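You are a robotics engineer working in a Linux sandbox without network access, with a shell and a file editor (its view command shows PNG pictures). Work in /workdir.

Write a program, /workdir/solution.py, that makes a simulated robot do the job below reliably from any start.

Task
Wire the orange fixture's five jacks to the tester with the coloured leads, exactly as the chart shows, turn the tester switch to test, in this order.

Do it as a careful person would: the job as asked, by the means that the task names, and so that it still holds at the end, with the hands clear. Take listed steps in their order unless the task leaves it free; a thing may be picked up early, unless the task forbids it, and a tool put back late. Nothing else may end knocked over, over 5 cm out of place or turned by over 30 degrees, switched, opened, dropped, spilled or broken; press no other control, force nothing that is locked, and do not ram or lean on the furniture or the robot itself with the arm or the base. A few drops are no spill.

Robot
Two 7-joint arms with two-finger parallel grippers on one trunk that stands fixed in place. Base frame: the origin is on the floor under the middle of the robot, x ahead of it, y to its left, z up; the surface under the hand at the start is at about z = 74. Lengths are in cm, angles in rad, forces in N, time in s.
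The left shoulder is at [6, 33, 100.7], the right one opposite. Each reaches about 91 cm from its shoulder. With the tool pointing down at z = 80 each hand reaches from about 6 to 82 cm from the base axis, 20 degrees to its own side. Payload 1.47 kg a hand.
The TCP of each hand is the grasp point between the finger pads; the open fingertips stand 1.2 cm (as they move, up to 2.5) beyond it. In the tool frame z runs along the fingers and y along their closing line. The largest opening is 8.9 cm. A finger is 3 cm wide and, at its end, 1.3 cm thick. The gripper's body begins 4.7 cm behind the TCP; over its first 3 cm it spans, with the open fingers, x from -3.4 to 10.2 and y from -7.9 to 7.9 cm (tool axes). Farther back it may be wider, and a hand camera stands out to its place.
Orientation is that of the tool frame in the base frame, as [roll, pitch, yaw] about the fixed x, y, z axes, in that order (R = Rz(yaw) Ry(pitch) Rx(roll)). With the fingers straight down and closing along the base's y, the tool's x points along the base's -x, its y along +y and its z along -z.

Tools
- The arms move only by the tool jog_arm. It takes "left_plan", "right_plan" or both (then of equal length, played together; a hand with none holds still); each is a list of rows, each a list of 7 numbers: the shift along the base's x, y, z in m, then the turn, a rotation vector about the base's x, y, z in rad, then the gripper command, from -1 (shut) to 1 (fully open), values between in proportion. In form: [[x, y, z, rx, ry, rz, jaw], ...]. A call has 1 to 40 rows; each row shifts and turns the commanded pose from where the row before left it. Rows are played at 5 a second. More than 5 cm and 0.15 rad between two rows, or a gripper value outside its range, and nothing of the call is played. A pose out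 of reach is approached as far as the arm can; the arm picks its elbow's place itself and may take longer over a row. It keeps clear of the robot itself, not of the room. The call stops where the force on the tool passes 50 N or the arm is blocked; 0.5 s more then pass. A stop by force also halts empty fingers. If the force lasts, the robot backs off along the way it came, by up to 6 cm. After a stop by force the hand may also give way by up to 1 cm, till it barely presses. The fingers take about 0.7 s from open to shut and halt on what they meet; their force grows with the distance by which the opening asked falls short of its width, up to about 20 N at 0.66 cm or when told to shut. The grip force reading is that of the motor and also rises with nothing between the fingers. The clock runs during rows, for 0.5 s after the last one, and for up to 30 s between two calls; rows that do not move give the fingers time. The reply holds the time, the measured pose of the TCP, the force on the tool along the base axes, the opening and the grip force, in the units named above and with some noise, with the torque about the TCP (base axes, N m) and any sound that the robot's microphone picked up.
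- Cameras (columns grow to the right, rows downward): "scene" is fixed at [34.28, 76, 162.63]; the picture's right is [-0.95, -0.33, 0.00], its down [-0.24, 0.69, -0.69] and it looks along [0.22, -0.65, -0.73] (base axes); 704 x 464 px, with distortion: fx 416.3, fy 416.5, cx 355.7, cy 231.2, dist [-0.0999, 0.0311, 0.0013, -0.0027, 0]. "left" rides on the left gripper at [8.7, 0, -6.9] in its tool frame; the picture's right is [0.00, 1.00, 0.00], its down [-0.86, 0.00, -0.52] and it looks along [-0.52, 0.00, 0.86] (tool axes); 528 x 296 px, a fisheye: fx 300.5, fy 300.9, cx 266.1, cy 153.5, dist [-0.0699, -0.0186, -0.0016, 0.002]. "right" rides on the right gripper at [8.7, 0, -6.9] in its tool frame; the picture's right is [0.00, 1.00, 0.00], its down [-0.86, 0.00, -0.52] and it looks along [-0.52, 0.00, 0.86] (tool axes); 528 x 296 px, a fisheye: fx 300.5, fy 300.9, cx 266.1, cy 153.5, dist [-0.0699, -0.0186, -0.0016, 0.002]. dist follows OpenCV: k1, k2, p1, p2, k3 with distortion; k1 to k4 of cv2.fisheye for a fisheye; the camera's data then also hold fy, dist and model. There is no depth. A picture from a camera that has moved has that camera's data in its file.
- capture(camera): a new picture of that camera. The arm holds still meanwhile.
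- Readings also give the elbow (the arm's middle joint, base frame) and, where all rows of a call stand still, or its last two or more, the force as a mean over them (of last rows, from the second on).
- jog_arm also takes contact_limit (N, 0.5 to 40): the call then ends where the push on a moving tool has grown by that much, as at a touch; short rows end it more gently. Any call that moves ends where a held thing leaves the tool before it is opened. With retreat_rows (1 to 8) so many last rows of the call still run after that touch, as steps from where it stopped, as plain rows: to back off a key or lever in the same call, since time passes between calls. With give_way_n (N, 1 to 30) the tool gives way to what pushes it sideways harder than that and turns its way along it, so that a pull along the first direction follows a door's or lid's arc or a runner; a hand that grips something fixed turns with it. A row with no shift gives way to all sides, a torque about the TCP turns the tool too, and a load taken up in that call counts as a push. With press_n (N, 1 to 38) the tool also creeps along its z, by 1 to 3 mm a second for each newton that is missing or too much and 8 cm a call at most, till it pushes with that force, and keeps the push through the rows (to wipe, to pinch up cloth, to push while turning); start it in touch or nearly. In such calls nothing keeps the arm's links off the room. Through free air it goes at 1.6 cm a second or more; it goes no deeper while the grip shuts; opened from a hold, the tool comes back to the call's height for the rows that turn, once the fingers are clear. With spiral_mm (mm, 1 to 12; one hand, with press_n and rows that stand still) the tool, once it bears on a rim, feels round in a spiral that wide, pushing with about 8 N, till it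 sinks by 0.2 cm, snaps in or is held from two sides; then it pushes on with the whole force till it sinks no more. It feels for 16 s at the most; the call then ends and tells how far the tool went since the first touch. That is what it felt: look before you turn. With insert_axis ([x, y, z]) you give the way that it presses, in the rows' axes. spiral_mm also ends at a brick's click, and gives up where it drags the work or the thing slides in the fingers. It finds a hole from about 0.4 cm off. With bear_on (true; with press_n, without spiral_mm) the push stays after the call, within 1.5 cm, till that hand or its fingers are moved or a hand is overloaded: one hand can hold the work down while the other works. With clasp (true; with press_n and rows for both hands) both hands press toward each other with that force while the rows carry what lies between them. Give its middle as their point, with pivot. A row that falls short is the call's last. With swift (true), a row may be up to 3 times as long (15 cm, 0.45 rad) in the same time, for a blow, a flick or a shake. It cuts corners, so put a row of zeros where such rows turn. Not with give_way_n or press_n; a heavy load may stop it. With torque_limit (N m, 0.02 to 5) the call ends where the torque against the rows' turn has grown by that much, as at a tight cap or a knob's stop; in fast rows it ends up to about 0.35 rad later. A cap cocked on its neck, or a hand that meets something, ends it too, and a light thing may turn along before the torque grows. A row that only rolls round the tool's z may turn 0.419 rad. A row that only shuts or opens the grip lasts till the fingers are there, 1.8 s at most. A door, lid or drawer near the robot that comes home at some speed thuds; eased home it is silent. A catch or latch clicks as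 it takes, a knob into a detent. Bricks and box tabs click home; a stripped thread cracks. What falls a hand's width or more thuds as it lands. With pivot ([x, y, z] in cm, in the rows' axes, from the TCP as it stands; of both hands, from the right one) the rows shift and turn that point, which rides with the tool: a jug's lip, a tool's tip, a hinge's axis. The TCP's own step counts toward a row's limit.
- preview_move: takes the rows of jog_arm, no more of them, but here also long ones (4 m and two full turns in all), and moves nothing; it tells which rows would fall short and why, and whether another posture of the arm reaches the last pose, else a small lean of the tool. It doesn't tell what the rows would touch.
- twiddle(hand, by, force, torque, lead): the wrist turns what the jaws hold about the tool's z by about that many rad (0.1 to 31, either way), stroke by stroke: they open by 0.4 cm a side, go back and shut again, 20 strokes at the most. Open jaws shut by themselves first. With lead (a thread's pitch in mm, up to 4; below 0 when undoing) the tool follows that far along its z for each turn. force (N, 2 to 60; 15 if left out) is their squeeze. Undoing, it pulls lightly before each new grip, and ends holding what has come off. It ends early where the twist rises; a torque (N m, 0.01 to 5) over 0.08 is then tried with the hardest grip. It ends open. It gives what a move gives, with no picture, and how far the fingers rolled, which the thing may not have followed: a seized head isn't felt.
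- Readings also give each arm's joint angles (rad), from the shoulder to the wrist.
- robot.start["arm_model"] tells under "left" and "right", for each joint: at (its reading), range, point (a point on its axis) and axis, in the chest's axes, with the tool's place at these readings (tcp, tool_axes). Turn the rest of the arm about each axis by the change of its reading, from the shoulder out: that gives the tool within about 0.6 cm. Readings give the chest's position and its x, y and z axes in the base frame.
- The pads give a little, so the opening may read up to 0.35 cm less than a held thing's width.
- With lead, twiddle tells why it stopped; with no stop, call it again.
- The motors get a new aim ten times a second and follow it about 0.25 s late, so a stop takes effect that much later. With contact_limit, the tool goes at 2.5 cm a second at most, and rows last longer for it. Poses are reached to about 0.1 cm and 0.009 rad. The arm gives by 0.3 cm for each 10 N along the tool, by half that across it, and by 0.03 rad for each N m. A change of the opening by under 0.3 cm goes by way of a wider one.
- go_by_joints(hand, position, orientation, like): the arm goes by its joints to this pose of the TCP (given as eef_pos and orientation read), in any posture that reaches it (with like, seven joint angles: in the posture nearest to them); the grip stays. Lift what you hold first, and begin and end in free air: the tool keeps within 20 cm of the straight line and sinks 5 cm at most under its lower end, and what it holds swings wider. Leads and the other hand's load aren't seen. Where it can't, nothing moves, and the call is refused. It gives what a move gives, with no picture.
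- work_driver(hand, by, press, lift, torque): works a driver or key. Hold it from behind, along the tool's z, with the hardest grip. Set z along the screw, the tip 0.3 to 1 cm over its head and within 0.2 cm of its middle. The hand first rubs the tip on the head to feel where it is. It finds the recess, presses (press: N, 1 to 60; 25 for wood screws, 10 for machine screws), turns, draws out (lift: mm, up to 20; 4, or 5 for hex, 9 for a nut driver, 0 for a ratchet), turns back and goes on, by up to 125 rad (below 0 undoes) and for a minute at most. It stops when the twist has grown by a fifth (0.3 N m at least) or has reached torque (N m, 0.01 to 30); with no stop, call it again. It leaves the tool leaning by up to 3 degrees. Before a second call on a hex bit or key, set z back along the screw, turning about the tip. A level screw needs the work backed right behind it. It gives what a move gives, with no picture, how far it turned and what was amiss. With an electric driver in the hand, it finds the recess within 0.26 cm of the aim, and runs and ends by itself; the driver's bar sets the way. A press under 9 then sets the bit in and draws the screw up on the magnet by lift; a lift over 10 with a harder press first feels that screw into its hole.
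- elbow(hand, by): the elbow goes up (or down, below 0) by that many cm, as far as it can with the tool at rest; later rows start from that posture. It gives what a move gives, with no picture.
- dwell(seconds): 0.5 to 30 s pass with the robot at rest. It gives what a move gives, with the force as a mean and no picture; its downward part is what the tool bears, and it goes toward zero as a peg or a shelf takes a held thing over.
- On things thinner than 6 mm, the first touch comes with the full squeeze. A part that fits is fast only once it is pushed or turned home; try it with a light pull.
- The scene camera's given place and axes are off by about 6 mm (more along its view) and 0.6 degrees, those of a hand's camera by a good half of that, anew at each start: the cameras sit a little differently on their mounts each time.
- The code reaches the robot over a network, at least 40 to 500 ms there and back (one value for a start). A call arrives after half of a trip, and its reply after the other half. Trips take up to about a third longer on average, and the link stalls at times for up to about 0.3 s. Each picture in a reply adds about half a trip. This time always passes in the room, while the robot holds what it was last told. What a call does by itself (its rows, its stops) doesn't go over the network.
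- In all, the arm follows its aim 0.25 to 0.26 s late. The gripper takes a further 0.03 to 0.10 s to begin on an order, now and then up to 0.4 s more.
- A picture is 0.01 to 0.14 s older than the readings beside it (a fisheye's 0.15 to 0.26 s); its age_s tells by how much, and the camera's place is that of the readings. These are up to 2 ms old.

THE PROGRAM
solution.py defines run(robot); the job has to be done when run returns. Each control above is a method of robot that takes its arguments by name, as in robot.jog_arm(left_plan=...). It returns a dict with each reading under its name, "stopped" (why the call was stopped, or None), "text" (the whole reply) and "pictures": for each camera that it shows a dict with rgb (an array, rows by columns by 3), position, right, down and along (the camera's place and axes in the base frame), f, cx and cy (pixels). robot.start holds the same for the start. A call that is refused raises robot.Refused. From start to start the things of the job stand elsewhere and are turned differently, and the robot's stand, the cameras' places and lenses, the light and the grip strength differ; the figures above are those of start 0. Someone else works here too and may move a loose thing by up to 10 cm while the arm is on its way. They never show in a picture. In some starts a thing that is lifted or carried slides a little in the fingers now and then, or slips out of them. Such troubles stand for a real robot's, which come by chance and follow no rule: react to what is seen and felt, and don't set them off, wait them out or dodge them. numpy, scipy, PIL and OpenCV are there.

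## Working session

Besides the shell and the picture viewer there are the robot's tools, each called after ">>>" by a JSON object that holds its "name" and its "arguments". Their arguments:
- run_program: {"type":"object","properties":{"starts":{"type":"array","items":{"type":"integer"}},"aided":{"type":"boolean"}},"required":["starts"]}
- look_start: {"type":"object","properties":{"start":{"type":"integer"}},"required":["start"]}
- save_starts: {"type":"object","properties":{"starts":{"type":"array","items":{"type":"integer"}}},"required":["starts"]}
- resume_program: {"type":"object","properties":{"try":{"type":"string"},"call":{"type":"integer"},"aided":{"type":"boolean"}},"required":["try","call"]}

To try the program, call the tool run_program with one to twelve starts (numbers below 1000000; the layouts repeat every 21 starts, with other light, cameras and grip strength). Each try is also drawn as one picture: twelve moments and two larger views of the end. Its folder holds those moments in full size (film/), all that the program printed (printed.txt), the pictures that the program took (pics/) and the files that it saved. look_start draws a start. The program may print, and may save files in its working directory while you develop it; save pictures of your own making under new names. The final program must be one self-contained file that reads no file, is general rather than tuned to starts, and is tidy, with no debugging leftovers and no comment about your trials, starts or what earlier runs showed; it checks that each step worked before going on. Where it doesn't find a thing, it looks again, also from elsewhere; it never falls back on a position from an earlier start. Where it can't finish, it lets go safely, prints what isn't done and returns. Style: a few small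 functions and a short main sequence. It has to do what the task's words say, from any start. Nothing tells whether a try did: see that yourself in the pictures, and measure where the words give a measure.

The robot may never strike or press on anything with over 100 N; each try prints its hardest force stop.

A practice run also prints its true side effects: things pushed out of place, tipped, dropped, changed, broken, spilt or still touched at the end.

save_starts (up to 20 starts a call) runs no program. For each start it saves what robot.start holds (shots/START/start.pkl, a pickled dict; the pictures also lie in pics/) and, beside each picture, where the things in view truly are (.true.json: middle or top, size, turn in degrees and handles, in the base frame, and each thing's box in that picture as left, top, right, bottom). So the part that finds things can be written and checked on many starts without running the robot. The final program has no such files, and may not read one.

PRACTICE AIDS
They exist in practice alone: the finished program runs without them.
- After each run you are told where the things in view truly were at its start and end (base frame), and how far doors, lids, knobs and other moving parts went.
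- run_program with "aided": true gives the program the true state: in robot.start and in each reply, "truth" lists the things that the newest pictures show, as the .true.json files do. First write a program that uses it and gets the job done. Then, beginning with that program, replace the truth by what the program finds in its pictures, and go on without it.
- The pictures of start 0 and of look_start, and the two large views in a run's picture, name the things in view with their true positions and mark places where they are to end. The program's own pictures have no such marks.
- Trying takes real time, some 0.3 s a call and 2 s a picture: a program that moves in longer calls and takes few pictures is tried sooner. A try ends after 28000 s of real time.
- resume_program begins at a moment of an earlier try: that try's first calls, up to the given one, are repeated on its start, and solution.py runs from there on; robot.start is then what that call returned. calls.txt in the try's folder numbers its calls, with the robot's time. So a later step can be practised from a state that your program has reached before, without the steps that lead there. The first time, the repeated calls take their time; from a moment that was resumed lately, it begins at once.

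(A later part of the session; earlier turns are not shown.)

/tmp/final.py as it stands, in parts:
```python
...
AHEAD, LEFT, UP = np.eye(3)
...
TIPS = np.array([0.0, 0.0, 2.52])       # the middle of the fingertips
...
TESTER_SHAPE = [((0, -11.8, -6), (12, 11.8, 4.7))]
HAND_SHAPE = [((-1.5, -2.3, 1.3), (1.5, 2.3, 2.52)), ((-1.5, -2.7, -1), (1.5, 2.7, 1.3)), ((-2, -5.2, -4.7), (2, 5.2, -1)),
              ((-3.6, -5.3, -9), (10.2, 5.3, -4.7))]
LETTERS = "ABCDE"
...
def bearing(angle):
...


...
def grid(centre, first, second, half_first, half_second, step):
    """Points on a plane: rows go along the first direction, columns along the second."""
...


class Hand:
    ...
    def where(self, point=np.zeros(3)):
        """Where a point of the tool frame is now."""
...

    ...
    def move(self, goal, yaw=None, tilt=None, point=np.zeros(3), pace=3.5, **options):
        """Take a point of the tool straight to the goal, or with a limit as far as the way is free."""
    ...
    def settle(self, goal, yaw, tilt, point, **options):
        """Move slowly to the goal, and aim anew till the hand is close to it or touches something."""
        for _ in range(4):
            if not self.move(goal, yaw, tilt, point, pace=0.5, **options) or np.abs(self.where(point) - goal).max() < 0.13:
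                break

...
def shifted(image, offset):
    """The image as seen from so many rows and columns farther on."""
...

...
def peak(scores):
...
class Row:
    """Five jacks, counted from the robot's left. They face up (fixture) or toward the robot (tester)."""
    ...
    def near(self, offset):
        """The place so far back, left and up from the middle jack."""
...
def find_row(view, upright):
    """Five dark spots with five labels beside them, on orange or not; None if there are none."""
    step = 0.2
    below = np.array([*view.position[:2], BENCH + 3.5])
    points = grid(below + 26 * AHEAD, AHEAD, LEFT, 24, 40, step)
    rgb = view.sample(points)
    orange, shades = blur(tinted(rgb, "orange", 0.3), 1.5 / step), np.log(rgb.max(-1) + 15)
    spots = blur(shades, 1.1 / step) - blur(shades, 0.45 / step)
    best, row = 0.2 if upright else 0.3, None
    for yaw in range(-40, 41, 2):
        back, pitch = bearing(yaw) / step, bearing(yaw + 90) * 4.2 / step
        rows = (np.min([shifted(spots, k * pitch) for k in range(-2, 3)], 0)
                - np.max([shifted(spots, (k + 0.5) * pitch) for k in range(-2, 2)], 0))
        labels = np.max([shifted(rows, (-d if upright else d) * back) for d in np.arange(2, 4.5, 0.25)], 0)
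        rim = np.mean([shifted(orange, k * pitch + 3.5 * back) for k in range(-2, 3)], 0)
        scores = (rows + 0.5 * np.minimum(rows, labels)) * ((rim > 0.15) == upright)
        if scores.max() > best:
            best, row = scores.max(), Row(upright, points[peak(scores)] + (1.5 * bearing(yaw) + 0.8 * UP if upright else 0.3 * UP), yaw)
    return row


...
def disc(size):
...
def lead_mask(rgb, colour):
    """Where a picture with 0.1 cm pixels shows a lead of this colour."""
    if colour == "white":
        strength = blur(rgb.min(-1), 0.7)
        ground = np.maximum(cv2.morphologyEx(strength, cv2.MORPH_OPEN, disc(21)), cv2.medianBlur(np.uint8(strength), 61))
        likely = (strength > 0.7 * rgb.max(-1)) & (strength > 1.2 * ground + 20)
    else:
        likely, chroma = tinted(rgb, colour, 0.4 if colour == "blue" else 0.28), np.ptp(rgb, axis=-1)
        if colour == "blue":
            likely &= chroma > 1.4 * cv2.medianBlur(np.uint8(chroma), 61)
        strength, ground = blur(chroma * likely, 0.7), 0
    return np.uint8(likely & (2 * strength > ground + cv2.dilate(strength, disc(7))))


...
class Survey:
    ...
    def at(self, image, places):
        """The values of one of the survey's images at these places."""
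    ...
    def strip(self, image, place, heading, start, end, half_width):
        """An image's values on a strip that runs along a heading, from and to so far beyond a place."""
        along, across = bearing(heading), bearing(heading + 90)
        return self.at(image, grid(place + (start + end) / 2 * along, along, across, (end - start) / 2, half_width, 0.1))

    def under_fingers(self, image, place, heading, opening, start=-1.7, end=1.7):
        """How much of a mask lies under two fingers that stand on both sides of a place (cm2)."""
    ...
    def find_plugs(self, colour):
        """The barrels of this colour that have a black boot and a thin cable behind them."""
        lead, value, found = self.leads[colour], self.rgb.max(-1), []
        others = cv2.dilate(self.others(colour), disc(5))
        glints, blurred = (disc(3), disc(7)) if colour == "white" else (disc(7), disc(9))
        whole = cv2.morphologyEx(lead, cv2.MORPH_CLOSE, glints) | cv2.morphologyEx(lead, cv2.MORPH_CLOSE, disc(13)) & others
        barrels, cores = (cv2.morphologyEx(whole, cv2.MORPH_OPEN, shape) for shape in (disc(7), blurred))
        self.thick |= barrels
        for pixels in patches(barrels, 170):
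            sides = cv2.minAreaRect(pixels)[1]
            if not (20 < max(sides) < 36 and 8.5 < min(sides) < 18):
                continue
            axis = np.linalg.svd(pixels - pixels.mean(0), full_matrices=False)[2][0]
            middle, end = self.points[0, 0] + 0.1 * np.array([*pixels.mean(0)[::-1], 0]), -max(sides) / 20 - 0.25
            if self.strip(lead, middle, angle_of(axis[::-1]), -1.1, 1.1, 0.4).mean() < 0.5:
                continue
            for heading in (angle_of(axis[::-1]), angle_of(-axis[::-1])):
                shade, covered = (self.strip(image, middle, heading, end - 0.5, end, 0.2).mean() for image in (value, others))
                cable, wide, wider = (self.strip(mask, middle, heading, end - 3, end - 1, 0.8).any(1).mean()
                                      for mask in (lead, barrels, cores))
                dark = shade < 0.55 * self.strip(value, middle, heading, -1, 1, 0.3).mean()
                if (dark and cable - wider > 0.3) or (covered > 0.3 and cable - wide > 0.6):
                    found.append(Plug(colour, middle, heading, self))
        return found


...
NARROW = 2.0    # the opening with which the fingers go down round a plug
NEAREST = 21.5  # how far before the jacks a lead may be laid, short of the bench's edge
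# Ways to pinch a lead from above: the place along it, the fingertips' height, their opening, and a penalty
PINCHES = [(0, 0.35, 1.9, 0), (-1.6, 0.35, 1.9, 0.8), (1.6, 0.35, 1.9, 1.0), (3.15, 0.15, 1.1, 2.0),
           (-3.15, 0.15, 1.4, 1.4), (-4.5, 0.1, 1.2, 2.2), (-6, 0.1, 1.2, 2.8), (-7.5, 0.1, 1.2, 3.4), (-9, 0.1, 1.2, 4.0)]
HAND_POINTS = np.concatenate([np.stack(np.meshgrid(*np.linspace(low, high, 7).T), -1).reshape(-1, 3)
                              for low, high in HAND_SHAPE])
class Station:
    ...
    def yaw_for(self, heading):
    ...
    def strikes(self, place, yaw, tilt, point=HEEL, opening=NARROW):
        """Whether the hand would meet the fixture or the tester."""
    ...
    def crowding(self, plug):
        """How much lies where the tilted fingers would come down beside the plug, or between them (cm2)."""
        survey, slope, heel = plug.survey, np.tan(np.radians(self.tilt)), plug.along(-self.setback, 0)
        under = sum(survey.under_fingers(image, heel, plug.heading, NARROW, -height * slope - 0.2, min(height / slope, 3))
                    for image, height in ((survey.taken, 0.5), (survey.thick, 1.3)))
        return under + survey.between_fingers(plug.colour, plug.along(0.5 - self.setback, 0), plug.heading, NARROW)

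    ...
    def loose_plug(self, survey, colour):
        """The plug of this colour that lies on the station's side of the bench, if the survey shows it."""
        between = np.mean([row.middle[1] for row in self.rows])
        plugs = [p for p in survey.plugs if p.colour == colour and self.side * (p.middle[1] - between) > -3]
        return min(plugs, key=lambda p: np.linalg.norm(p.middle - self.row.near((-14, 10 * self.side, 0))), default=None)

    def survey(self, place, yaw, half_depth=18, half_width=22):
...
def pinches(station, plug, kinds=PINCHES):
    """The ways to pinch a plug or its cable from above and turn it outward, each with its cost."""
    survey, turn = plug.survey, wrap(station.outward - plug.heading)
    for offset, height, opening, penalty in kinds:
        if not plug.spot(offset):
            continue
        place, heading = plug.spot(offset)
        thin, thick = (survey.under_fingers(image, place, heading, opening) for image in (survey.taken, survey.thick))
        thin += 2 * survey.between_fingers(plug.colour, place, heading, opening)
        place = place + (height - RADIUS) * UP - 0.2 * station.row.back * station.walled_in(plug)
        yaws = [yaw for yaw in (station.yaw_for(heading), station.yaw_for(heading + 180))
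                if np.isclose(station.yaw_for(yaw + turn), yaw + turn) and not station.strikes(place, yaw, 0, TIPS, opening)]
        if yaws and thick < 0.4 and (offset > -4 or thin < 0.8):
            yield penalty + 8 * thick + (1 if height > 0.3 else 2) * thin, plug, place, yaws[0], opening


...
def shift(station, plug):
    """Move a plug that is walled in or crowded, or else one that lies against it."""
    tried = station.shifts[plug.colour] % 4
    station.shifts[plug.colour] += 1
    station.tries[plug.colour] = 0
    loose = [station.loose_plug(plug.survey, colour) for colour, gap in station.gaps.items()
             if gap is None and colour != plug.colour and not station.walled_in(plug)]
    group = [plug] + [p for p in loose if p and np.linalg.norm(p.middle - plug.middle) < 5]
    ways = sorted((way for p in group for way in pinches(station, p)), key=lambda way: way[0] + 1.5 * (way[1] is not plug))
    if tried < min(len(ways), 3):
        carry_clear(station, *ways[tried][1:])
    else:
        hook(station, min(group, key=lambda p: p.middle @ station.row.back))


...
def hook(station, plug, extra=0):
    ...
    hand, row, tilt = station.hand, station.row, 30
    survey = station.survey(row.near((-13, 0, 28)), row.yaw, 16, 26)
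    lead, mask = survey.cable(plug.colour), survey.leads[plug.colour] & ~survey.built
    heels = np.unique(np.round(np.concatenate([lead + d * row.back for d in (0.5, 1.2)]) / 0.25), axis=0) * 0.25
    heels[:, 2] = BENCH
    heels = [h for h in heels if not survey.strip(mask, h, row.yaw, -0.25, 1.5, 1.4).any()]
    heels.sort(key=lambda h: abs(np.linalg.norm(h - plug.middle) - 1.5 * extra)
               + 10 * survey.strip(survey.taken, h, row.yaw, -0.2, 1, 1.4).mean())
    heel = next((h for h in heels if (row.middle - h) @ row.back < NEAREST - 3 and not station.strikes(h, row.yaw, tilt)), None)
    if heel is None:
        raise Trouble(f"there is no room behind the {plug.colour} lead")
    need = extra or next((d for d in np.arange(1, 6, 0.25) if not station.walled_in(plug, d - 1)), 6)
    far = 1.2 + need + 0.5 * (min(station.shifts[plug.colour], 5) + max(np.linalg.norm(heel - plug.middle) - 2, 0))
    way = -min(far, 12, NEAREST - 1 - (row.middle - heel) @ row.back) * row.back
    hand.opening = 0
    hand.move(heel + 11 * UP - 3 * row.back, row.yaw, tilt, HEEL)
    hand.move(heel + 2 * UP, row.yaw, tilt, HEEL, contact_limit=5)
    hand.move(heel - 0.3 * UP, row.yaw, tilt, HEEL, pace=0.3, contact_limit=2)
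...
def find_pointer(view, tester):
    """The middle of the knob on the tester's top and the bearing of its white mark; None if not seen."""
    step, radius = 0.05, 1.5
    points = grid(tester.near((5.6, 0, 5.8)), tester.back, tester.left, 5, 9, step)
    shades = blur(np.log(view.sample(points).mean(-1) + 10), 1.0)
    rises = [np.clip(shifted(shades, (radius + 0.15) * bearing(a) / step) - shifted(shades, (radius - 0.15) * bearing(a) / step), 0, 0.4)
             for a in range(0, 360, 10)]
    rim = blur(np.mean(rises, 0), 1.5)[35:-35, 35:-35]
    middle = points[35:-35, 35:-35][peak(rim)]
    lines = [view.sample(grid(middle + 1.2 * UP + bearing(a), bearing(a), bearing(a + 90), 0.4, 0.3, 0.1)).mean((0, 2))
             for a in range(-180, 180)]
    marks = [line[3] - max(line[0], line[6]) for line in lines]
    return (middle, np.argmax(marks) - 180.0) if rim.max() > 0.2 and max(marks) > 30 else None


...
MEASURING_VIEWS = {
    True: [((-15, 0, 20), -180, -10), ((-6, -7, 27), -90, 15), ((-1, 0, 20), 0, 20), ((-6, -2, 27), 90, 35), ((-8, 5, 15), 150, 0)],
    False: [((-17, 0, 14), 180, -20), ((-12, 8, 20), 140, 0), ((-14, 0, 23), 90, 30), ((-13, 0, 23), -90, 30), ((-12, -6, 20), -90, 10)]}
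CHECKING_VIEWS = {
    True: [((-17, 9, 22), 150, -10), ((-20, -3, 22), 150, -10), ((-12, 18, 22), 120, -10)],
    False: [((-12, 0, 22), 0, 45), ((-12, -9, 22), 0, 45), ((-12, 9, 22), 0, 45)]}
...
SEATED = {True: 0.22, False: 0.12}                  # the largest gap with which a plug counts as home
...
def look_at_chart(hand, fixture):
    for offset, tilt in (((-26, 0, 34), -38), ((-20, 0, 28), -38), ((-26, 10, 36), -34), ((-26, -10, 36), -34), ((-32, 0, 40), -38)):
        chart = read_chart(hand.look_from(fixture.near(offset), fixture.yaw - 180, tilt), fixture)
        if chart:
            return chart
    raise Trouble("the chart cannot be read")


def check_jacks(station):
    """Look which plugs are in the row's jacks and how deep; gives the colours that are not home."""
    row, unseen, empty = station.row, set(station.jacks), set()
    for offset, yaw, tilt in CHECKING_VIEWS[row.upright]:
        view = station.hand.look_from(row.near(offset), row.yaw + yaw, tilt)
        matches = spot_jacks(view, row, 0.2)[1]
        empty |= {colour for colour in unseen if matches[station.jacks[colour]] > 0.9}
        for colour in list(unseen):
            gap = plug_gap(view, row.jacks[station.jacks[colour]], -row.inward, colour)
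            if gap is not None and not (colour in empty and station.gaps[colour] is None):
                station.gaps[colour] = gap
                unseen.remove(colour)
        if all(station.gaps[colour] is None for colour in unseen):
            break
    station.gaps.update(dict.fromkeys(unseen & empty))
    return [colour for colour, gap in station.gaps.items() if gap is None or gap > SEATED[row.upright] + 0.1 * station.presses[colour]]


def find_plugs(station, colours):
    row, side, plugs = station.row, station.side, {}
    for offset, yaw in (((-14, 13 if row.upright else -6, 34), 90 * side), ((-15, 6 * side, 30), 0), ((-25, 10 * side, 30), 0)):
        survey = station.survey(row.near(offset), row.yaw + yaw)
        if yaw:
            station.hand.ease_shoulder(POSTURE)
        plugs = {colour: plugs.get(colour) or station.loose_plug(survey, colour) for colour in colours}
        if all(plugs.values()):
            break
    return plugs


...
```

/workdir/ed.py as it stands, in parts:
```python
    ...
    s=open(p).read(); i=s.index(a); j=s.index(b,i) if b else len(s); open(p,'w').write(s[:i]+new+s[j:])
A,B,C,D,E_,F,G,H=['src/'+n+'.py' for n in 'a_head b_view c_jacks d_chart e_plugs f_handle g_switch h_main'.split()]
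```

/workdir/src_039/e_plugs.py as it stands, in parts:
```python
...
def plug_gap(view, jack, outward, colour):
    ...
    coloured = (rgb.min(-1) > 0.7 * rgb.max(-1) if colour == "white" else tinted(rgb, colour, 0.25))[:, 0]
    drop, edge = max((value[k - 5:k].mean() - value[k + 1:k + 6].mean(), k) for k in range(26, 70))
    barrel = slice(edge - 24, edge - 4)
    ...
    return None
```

```bash
cd /workdir && cat ed.py && python3 - <<'EOF'
import re
def sub(p, a, b):
    s=open(p).read(); assert s.count(a)==1, (p,a,s.count(a)); open(p,'w').write(s.replace(a,b))
A,B,C,D,E,F,G,H=['src/'+n+'.py' for n in 'a_head b_view c_jacks d_chart e_plugs f_handle g_switch h_main'.split()]
sub(A,"""HAND_SHAPE = [((-1.5, -2.3, 1.3), (1.5, 2.3, 2.52)), ((-1.5, -2.7, -1), (1.5, 2.7, 1.3)), ((-2, -5.2, -4.7), (2, 5.2, -1)),
              ((-3.6, -5.3, -9), (10.2, 5.3, -4.7))]""",
"""HAND_SHAPE = [((-1.5, -2.3, 1.3), (1.5, 2.3, 2.52)), ((-1.5, -2.7, -1), (1.5, 2.7, 1.3)),
              ((-2, -5.2, -4.7), (2, 5.2, -1)), ((-3.6, -5.3, -9), (10.2, 5.3, -4.7))]""")
sub(B,"""            if not self.move(goal, yaw, tilt, point, pace=0.5, **options) or np.abs(self.where(point) - goal).max() < 0.13:
                break""",
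"""            free = self.move(goal, yaw, tilt, point, pace=0.5, **options)
            if not free or np.abs(self.where(point) - goal).max() < 0.13:
                break""")
sub(C,"""            best, row = scores.max(), Row(upright, points[peak(scores)] + (1.5 * bearing(yaw) + 0.8 * UP if upright else 0.3 * UP), yaw)""",
"""            middle = points[peak(scores)] + (1.5 * bearing(yaw) + 0.8 * UP if upright else 0.3 * UP)
            best, row = scores.max(), Row(upright, middle, yaw)""")
sub(E,"""        ground = np.maximum(cv2.morphologyEx(strength, cv2.MORPH_OPEN, disc(21)), cv2.medianBlur(np.uint8(strength), 61))""",
"""        ground = np.maximum(cv2.morphologyEx(strength, cv2.MORPH_OPEN, disc(21)),
                            cv2.medianBlur(np.uint8(strength), 61))""")
sub(E,"""        return self.at(image, grid(place + (start + end) / 2 * along, along, across, (end - start) / 2, half_width, 0.1))""",
"""        middle = place + (start + end) / 2 * along
        return self.at(image, grid(middle, along, across, (end - start) / 2, half_width, 0.1))""")
sub(E,"""        whole = cv2.morphologyEx(lead, cv2.MORPH_CLOSE, glints) | cv2.morphologyEx(lead, cv2.MORPH_CLOSE, disc(13)) & others""",
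"""        whole = (cv2.morphologyEx(lead, cv2.MORPH_CLOSE, glints)
                 | cv2.morphologyEx(lead, cv2.MORPH_CLOSE, disc(13)) & others)""")
sub(E,"""                shade, covered = (self.strip(image, middle, heading, end - 0.5, end, 0.2).mean() for image in (value, others))""",
"""                shade, covered = (self.strip(image, middle, heading, end - 0.5, end, 0.2).mean()
                                  for image in (value, others))""")
sub(F,"""PINCHES = [(0, 0.35, 1.9, 0), (-1.6, 0.35, 1.9, 0.8), (1.6, 0.35, 1.9, 1.0), (3.15, 0.15, 1.1, 2.0),
           (-3.15, 0.15, 1.4, 1.4), (-4.5, 0.1, 1.2, 2.2), (-6, 0.1, 1.2, 2.8), (-7.5, 0.1, 1.2, 3.4), (-9, 0.1, 1.2, 4.0)]""",
"""PINCHES = [(0, 0.35, 1.9, 0), (-1.6, 0.35, 1.9, 0.8), (1.6, 0.35, 1.9, 1.0),
           (3.15, 0.15, 1.1, 2.0), (-3.15, 0.15, 1.4, 1.4),
           (-4.5, 0.1, 1.2, 2.2), (-6, 0.1, 1.2, 2.8), (-7.5, 0.1, 1.2, 3.4), (-9, 0.1, 1.2, 4.0)]""")
sub(F,"""        under = sum(survey.under_fingers(image, heel, plug.heading, NARROW, -height * slope - 0.2, min(height / slope, 3))
                    for image, height in ((survey.taken, 0.5), (survey.thick, 1.3)))""",
"""        under = sum(survey.under_fingers(mask, heel, plug.heading, NARROW, -high * slope - 0.2, min(high / slope, 3))
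                    for mask, high in ((survey.taken, 0.5), (survey.thick, 1.3)))""")
sub(F,"""        return min(plugs, key=lambda p: np.linalg.norm(p.middle - self.row.near((-14, 10 * self.side, 0))), default=None)""",
"""        front = self.row.near((-14, 10 * self.side, 0))
        return min(plugs, key=lambda p: np.linalg.norm(p.middle - front), default=None)""")
sub(F,"""                if np.isclose(station.yaw_for(yaw + turn), yaw + turn) and not station.strikes(place, yaw, 0, TIPS, opening)]""",
"""                if np.isclose(station.yaw_for(yaw + turn), yaw + turn)
                and not station.strikes(place, yaw, 0, TIPS, opening)]""")
sub(F,"""    ways = sorted((way for p in group for way in pinches(station, p)), key=lambda way: way[0] + 1.5 * (way[1] is not plug))""",
"""    ways = [way for p in group for way in pinches(station, p)]
    ways.sort(key=lambda way: way[0] + 1.5 * (way[1] is not plug))""")
sub(F,"""    heel = next((h for h in heels if (row.middle - h) @ row.back < NEAREST - 3 and not station.strikes(h, row.yaw, tilt)), None)""",
"""    heel = next((h for h in heels
                 if (row.middle - h) @ row.back < NEAREST - 3 and not station.strikes(h, row.yaw, tilt)), None)""")
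sub(G,"""    rises = [np.clip(shifted(shades, (radius + 0.15) * bearing(a) / step) - shifted(shades, (radius - 0.15) * bearing(a) / step), 0, 0.4)
             for a in range(0, 360, 10)]""",
"""    rises = [np.clip(shifted(shades, (radius + 0.15) * bearing(a) / step)
                     - shifted(shades, (radius - 0.15) * bearing(a) / step), 0, 0.4) for a in range(0, 360, 10)]""")
sub(H,"""    True: [((-15, 0, 20), -180, -10), ((-6, -7, 27), -90, 15), ((-1, 0, 20), 0, 20), ((-6, -2, 27), 90, 35), ((-8, 5, 15), 150, 0)],
    False: [((-17, 0, 14), 180, -20), ((-12, 8, 20), 140, 0), ((-14, 0, 23), 90, 30), ((-13, 0, 23), -90, 30), ((-12, -6, 20), -90, 10)]}""",
"""    True: [((-15, 0, 20), -180, -10), ((-6, -7, 27), -90, 15), ((-1, 0, 20), 0, 20),
           ((-6, -2, 27), 90, 35), ((-8, 5, 15), 150, 0)],
    False: [((-17, 0, 14), 180, -20), ((-12, 8, 20), 140, 0), ((-14, 0, 23), 90, 30),
            ((-13, 0, 23), -90, 30), ((-12, -6, 20), -90, 10)]}""")
sub(H,"""    for offset, tilt in (((-26, 0, 34), -38), ((-20, 0, 28), -38), ((-26, 10, 36), -34), ((-26, -10, 36), -34), ((-32, 0, 40), -38)):""",
"""    for offset, tilt in (((-26, 0, 34), -38), ((-20, 0, 28), -38), ((-26, 10, 36), -34),
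                         ((-26, -10, 36), -34), ((-32, 0, 40), -38)):""")
sub(H,"""    return [colour for colour, gap in station.gaps.items() if gap is None or gap > SEATED[row.upright] + 0.1 * station.presses[colour]]""",
"""    return [colour for colour, gap in station.gaps.items()
            if gap is None or gap > SEATED[row.upright] + 0.1 * station.presses[colour]]""")
sub(H,"""    for offset, yaw in (((-14, 13 if row.upright else -6, 34), 90 * side), ((-15, 6 * side, 30), 0), ((-25, 10 * side, 30), 0)):""",
"""    for offset, yaw in (((-14, 13 if row.upright else -6, 34), 90 * side),
                        ((-15, 6 * side, 30), 0), ((-25, 10 * side, 30), 0)):""")
s=open(D).read().strip('\n'); open(D,'w').write('\n\n'+s+'\n')
EOF
cat src/*.py > /tmp/final.py; awk 'length > 120 {print FNR": "length}' /tmp/final.py; grep -n -B3 '^# -----' /tmp/final.py | cut -c1-60
python3 - <<'EOF'
import ast, re
src=open('/tmp/final.py').read()
t=ast.parse(src)
names={n.id for n in ast.walk(t) if isinstance(n,ast.Name) and isinstance(n.ctx,ast.Load)}|{n.attr for n in ast.walk(t) if isinstance(n,ast.Attribute) and isinstance(n.ctx, ast.Load)}
for n in ast.walk(t):
    if isinstance(n,(ast.FunctionDef,ast.ClassDef)) and n.name not in names and not n.name.startswith('__'): print('unused def',n.name)
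    if isinstance(n,ast.Name) and isinstance(n.ctx,ast.Store) and n.id not in names and n.id!='_': print('unused name',n.id,n.lineno)
    if isinstance(n,ast.Attribute) and isinstance(n.ctx,ast.Store) and n.attr not in names: print('unused attr',n.attr,n.lineno)
    if isinstance(n,(ast.Import,ast.ImportFrom)):
        for a in n.names:
            if (a.asname or a.name) not in names: print('unused import',a.name)
for f in ast.walk(t):
    if isinstance(f,ast.FunctionDef):
        loads={n.id for n in ast.walk(f) if isinstance(n,ast.Name) and isinstance(n.ctx,ast.Load)}
        for n in ast.walk(f):
            if isinstance(n,ast.Name) and isinstance(n.ctx,ast.Store) and n.id not in loads and n.id!='_': print('unused local',f.name,n.id)
        for a in f.args.args:
            if a.arg not in loads and a.arg!='self': print('unused arg',f.name,a.arg)
print(re.findall(r'\n{4,}',src), 'open(' in src)
EOF
```

```text
def sub(p,a,b):
    s=open(p).read(); assert a in s,(p,a); open(p,'w').write(s.replace(a,b))
def between(p,a,b,new):
    s=open(p).read(); i=s.index(a); j=s.index(b,i) if b else len(s); open(p,'w').write(s[:i]+new+s[j:])
A,B,C,D,E_,F,G,H=['src/'+n+'.py' for n in 'a_head b_view c_jacks d_chart e_plugs f_handle g_switch h_main'.split()]
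48-    return Rotation.from_euler("xyz", [180, -tilt, yaw], 
49-
50-
51:# -------------------------------------------------------
--
182-        return self.look()
183-
184-
185:# ------------------------------------------------------
--
291-    return (fitted, x[:6]) if np.sum(good.sum(1) >= 3) >
292-
293-
294:# ------------------------------------------------------
--
360-    return {colour: (line, int(letters[line])) for colou
361-
362-
363:# ------------------------------------------------------
--
503-    return None
504-
505-
506:# ------------------------------------------------------
--
765-        hand.move(start + 2 * UP, point=HEEL, contact_li
766-
767-
768:# ------------------------------------------------------
--
818-    raise Trouble("the switch is not at TEST")
819-
820-
821:# ------------------------------------------------------
unused def run
unused name drop 499
unused local plug_gap drop
[] False
```

```bash
cd /workdir && sed -i 's/    drop, edge = max(/    _, edge = max(/' src/e_plugs.py && cat src/*.py > solution.py && python3 -c "import solution" && wc -l solution.py && cp solution.py final_040.py
```

```text
1006 solution.py
```

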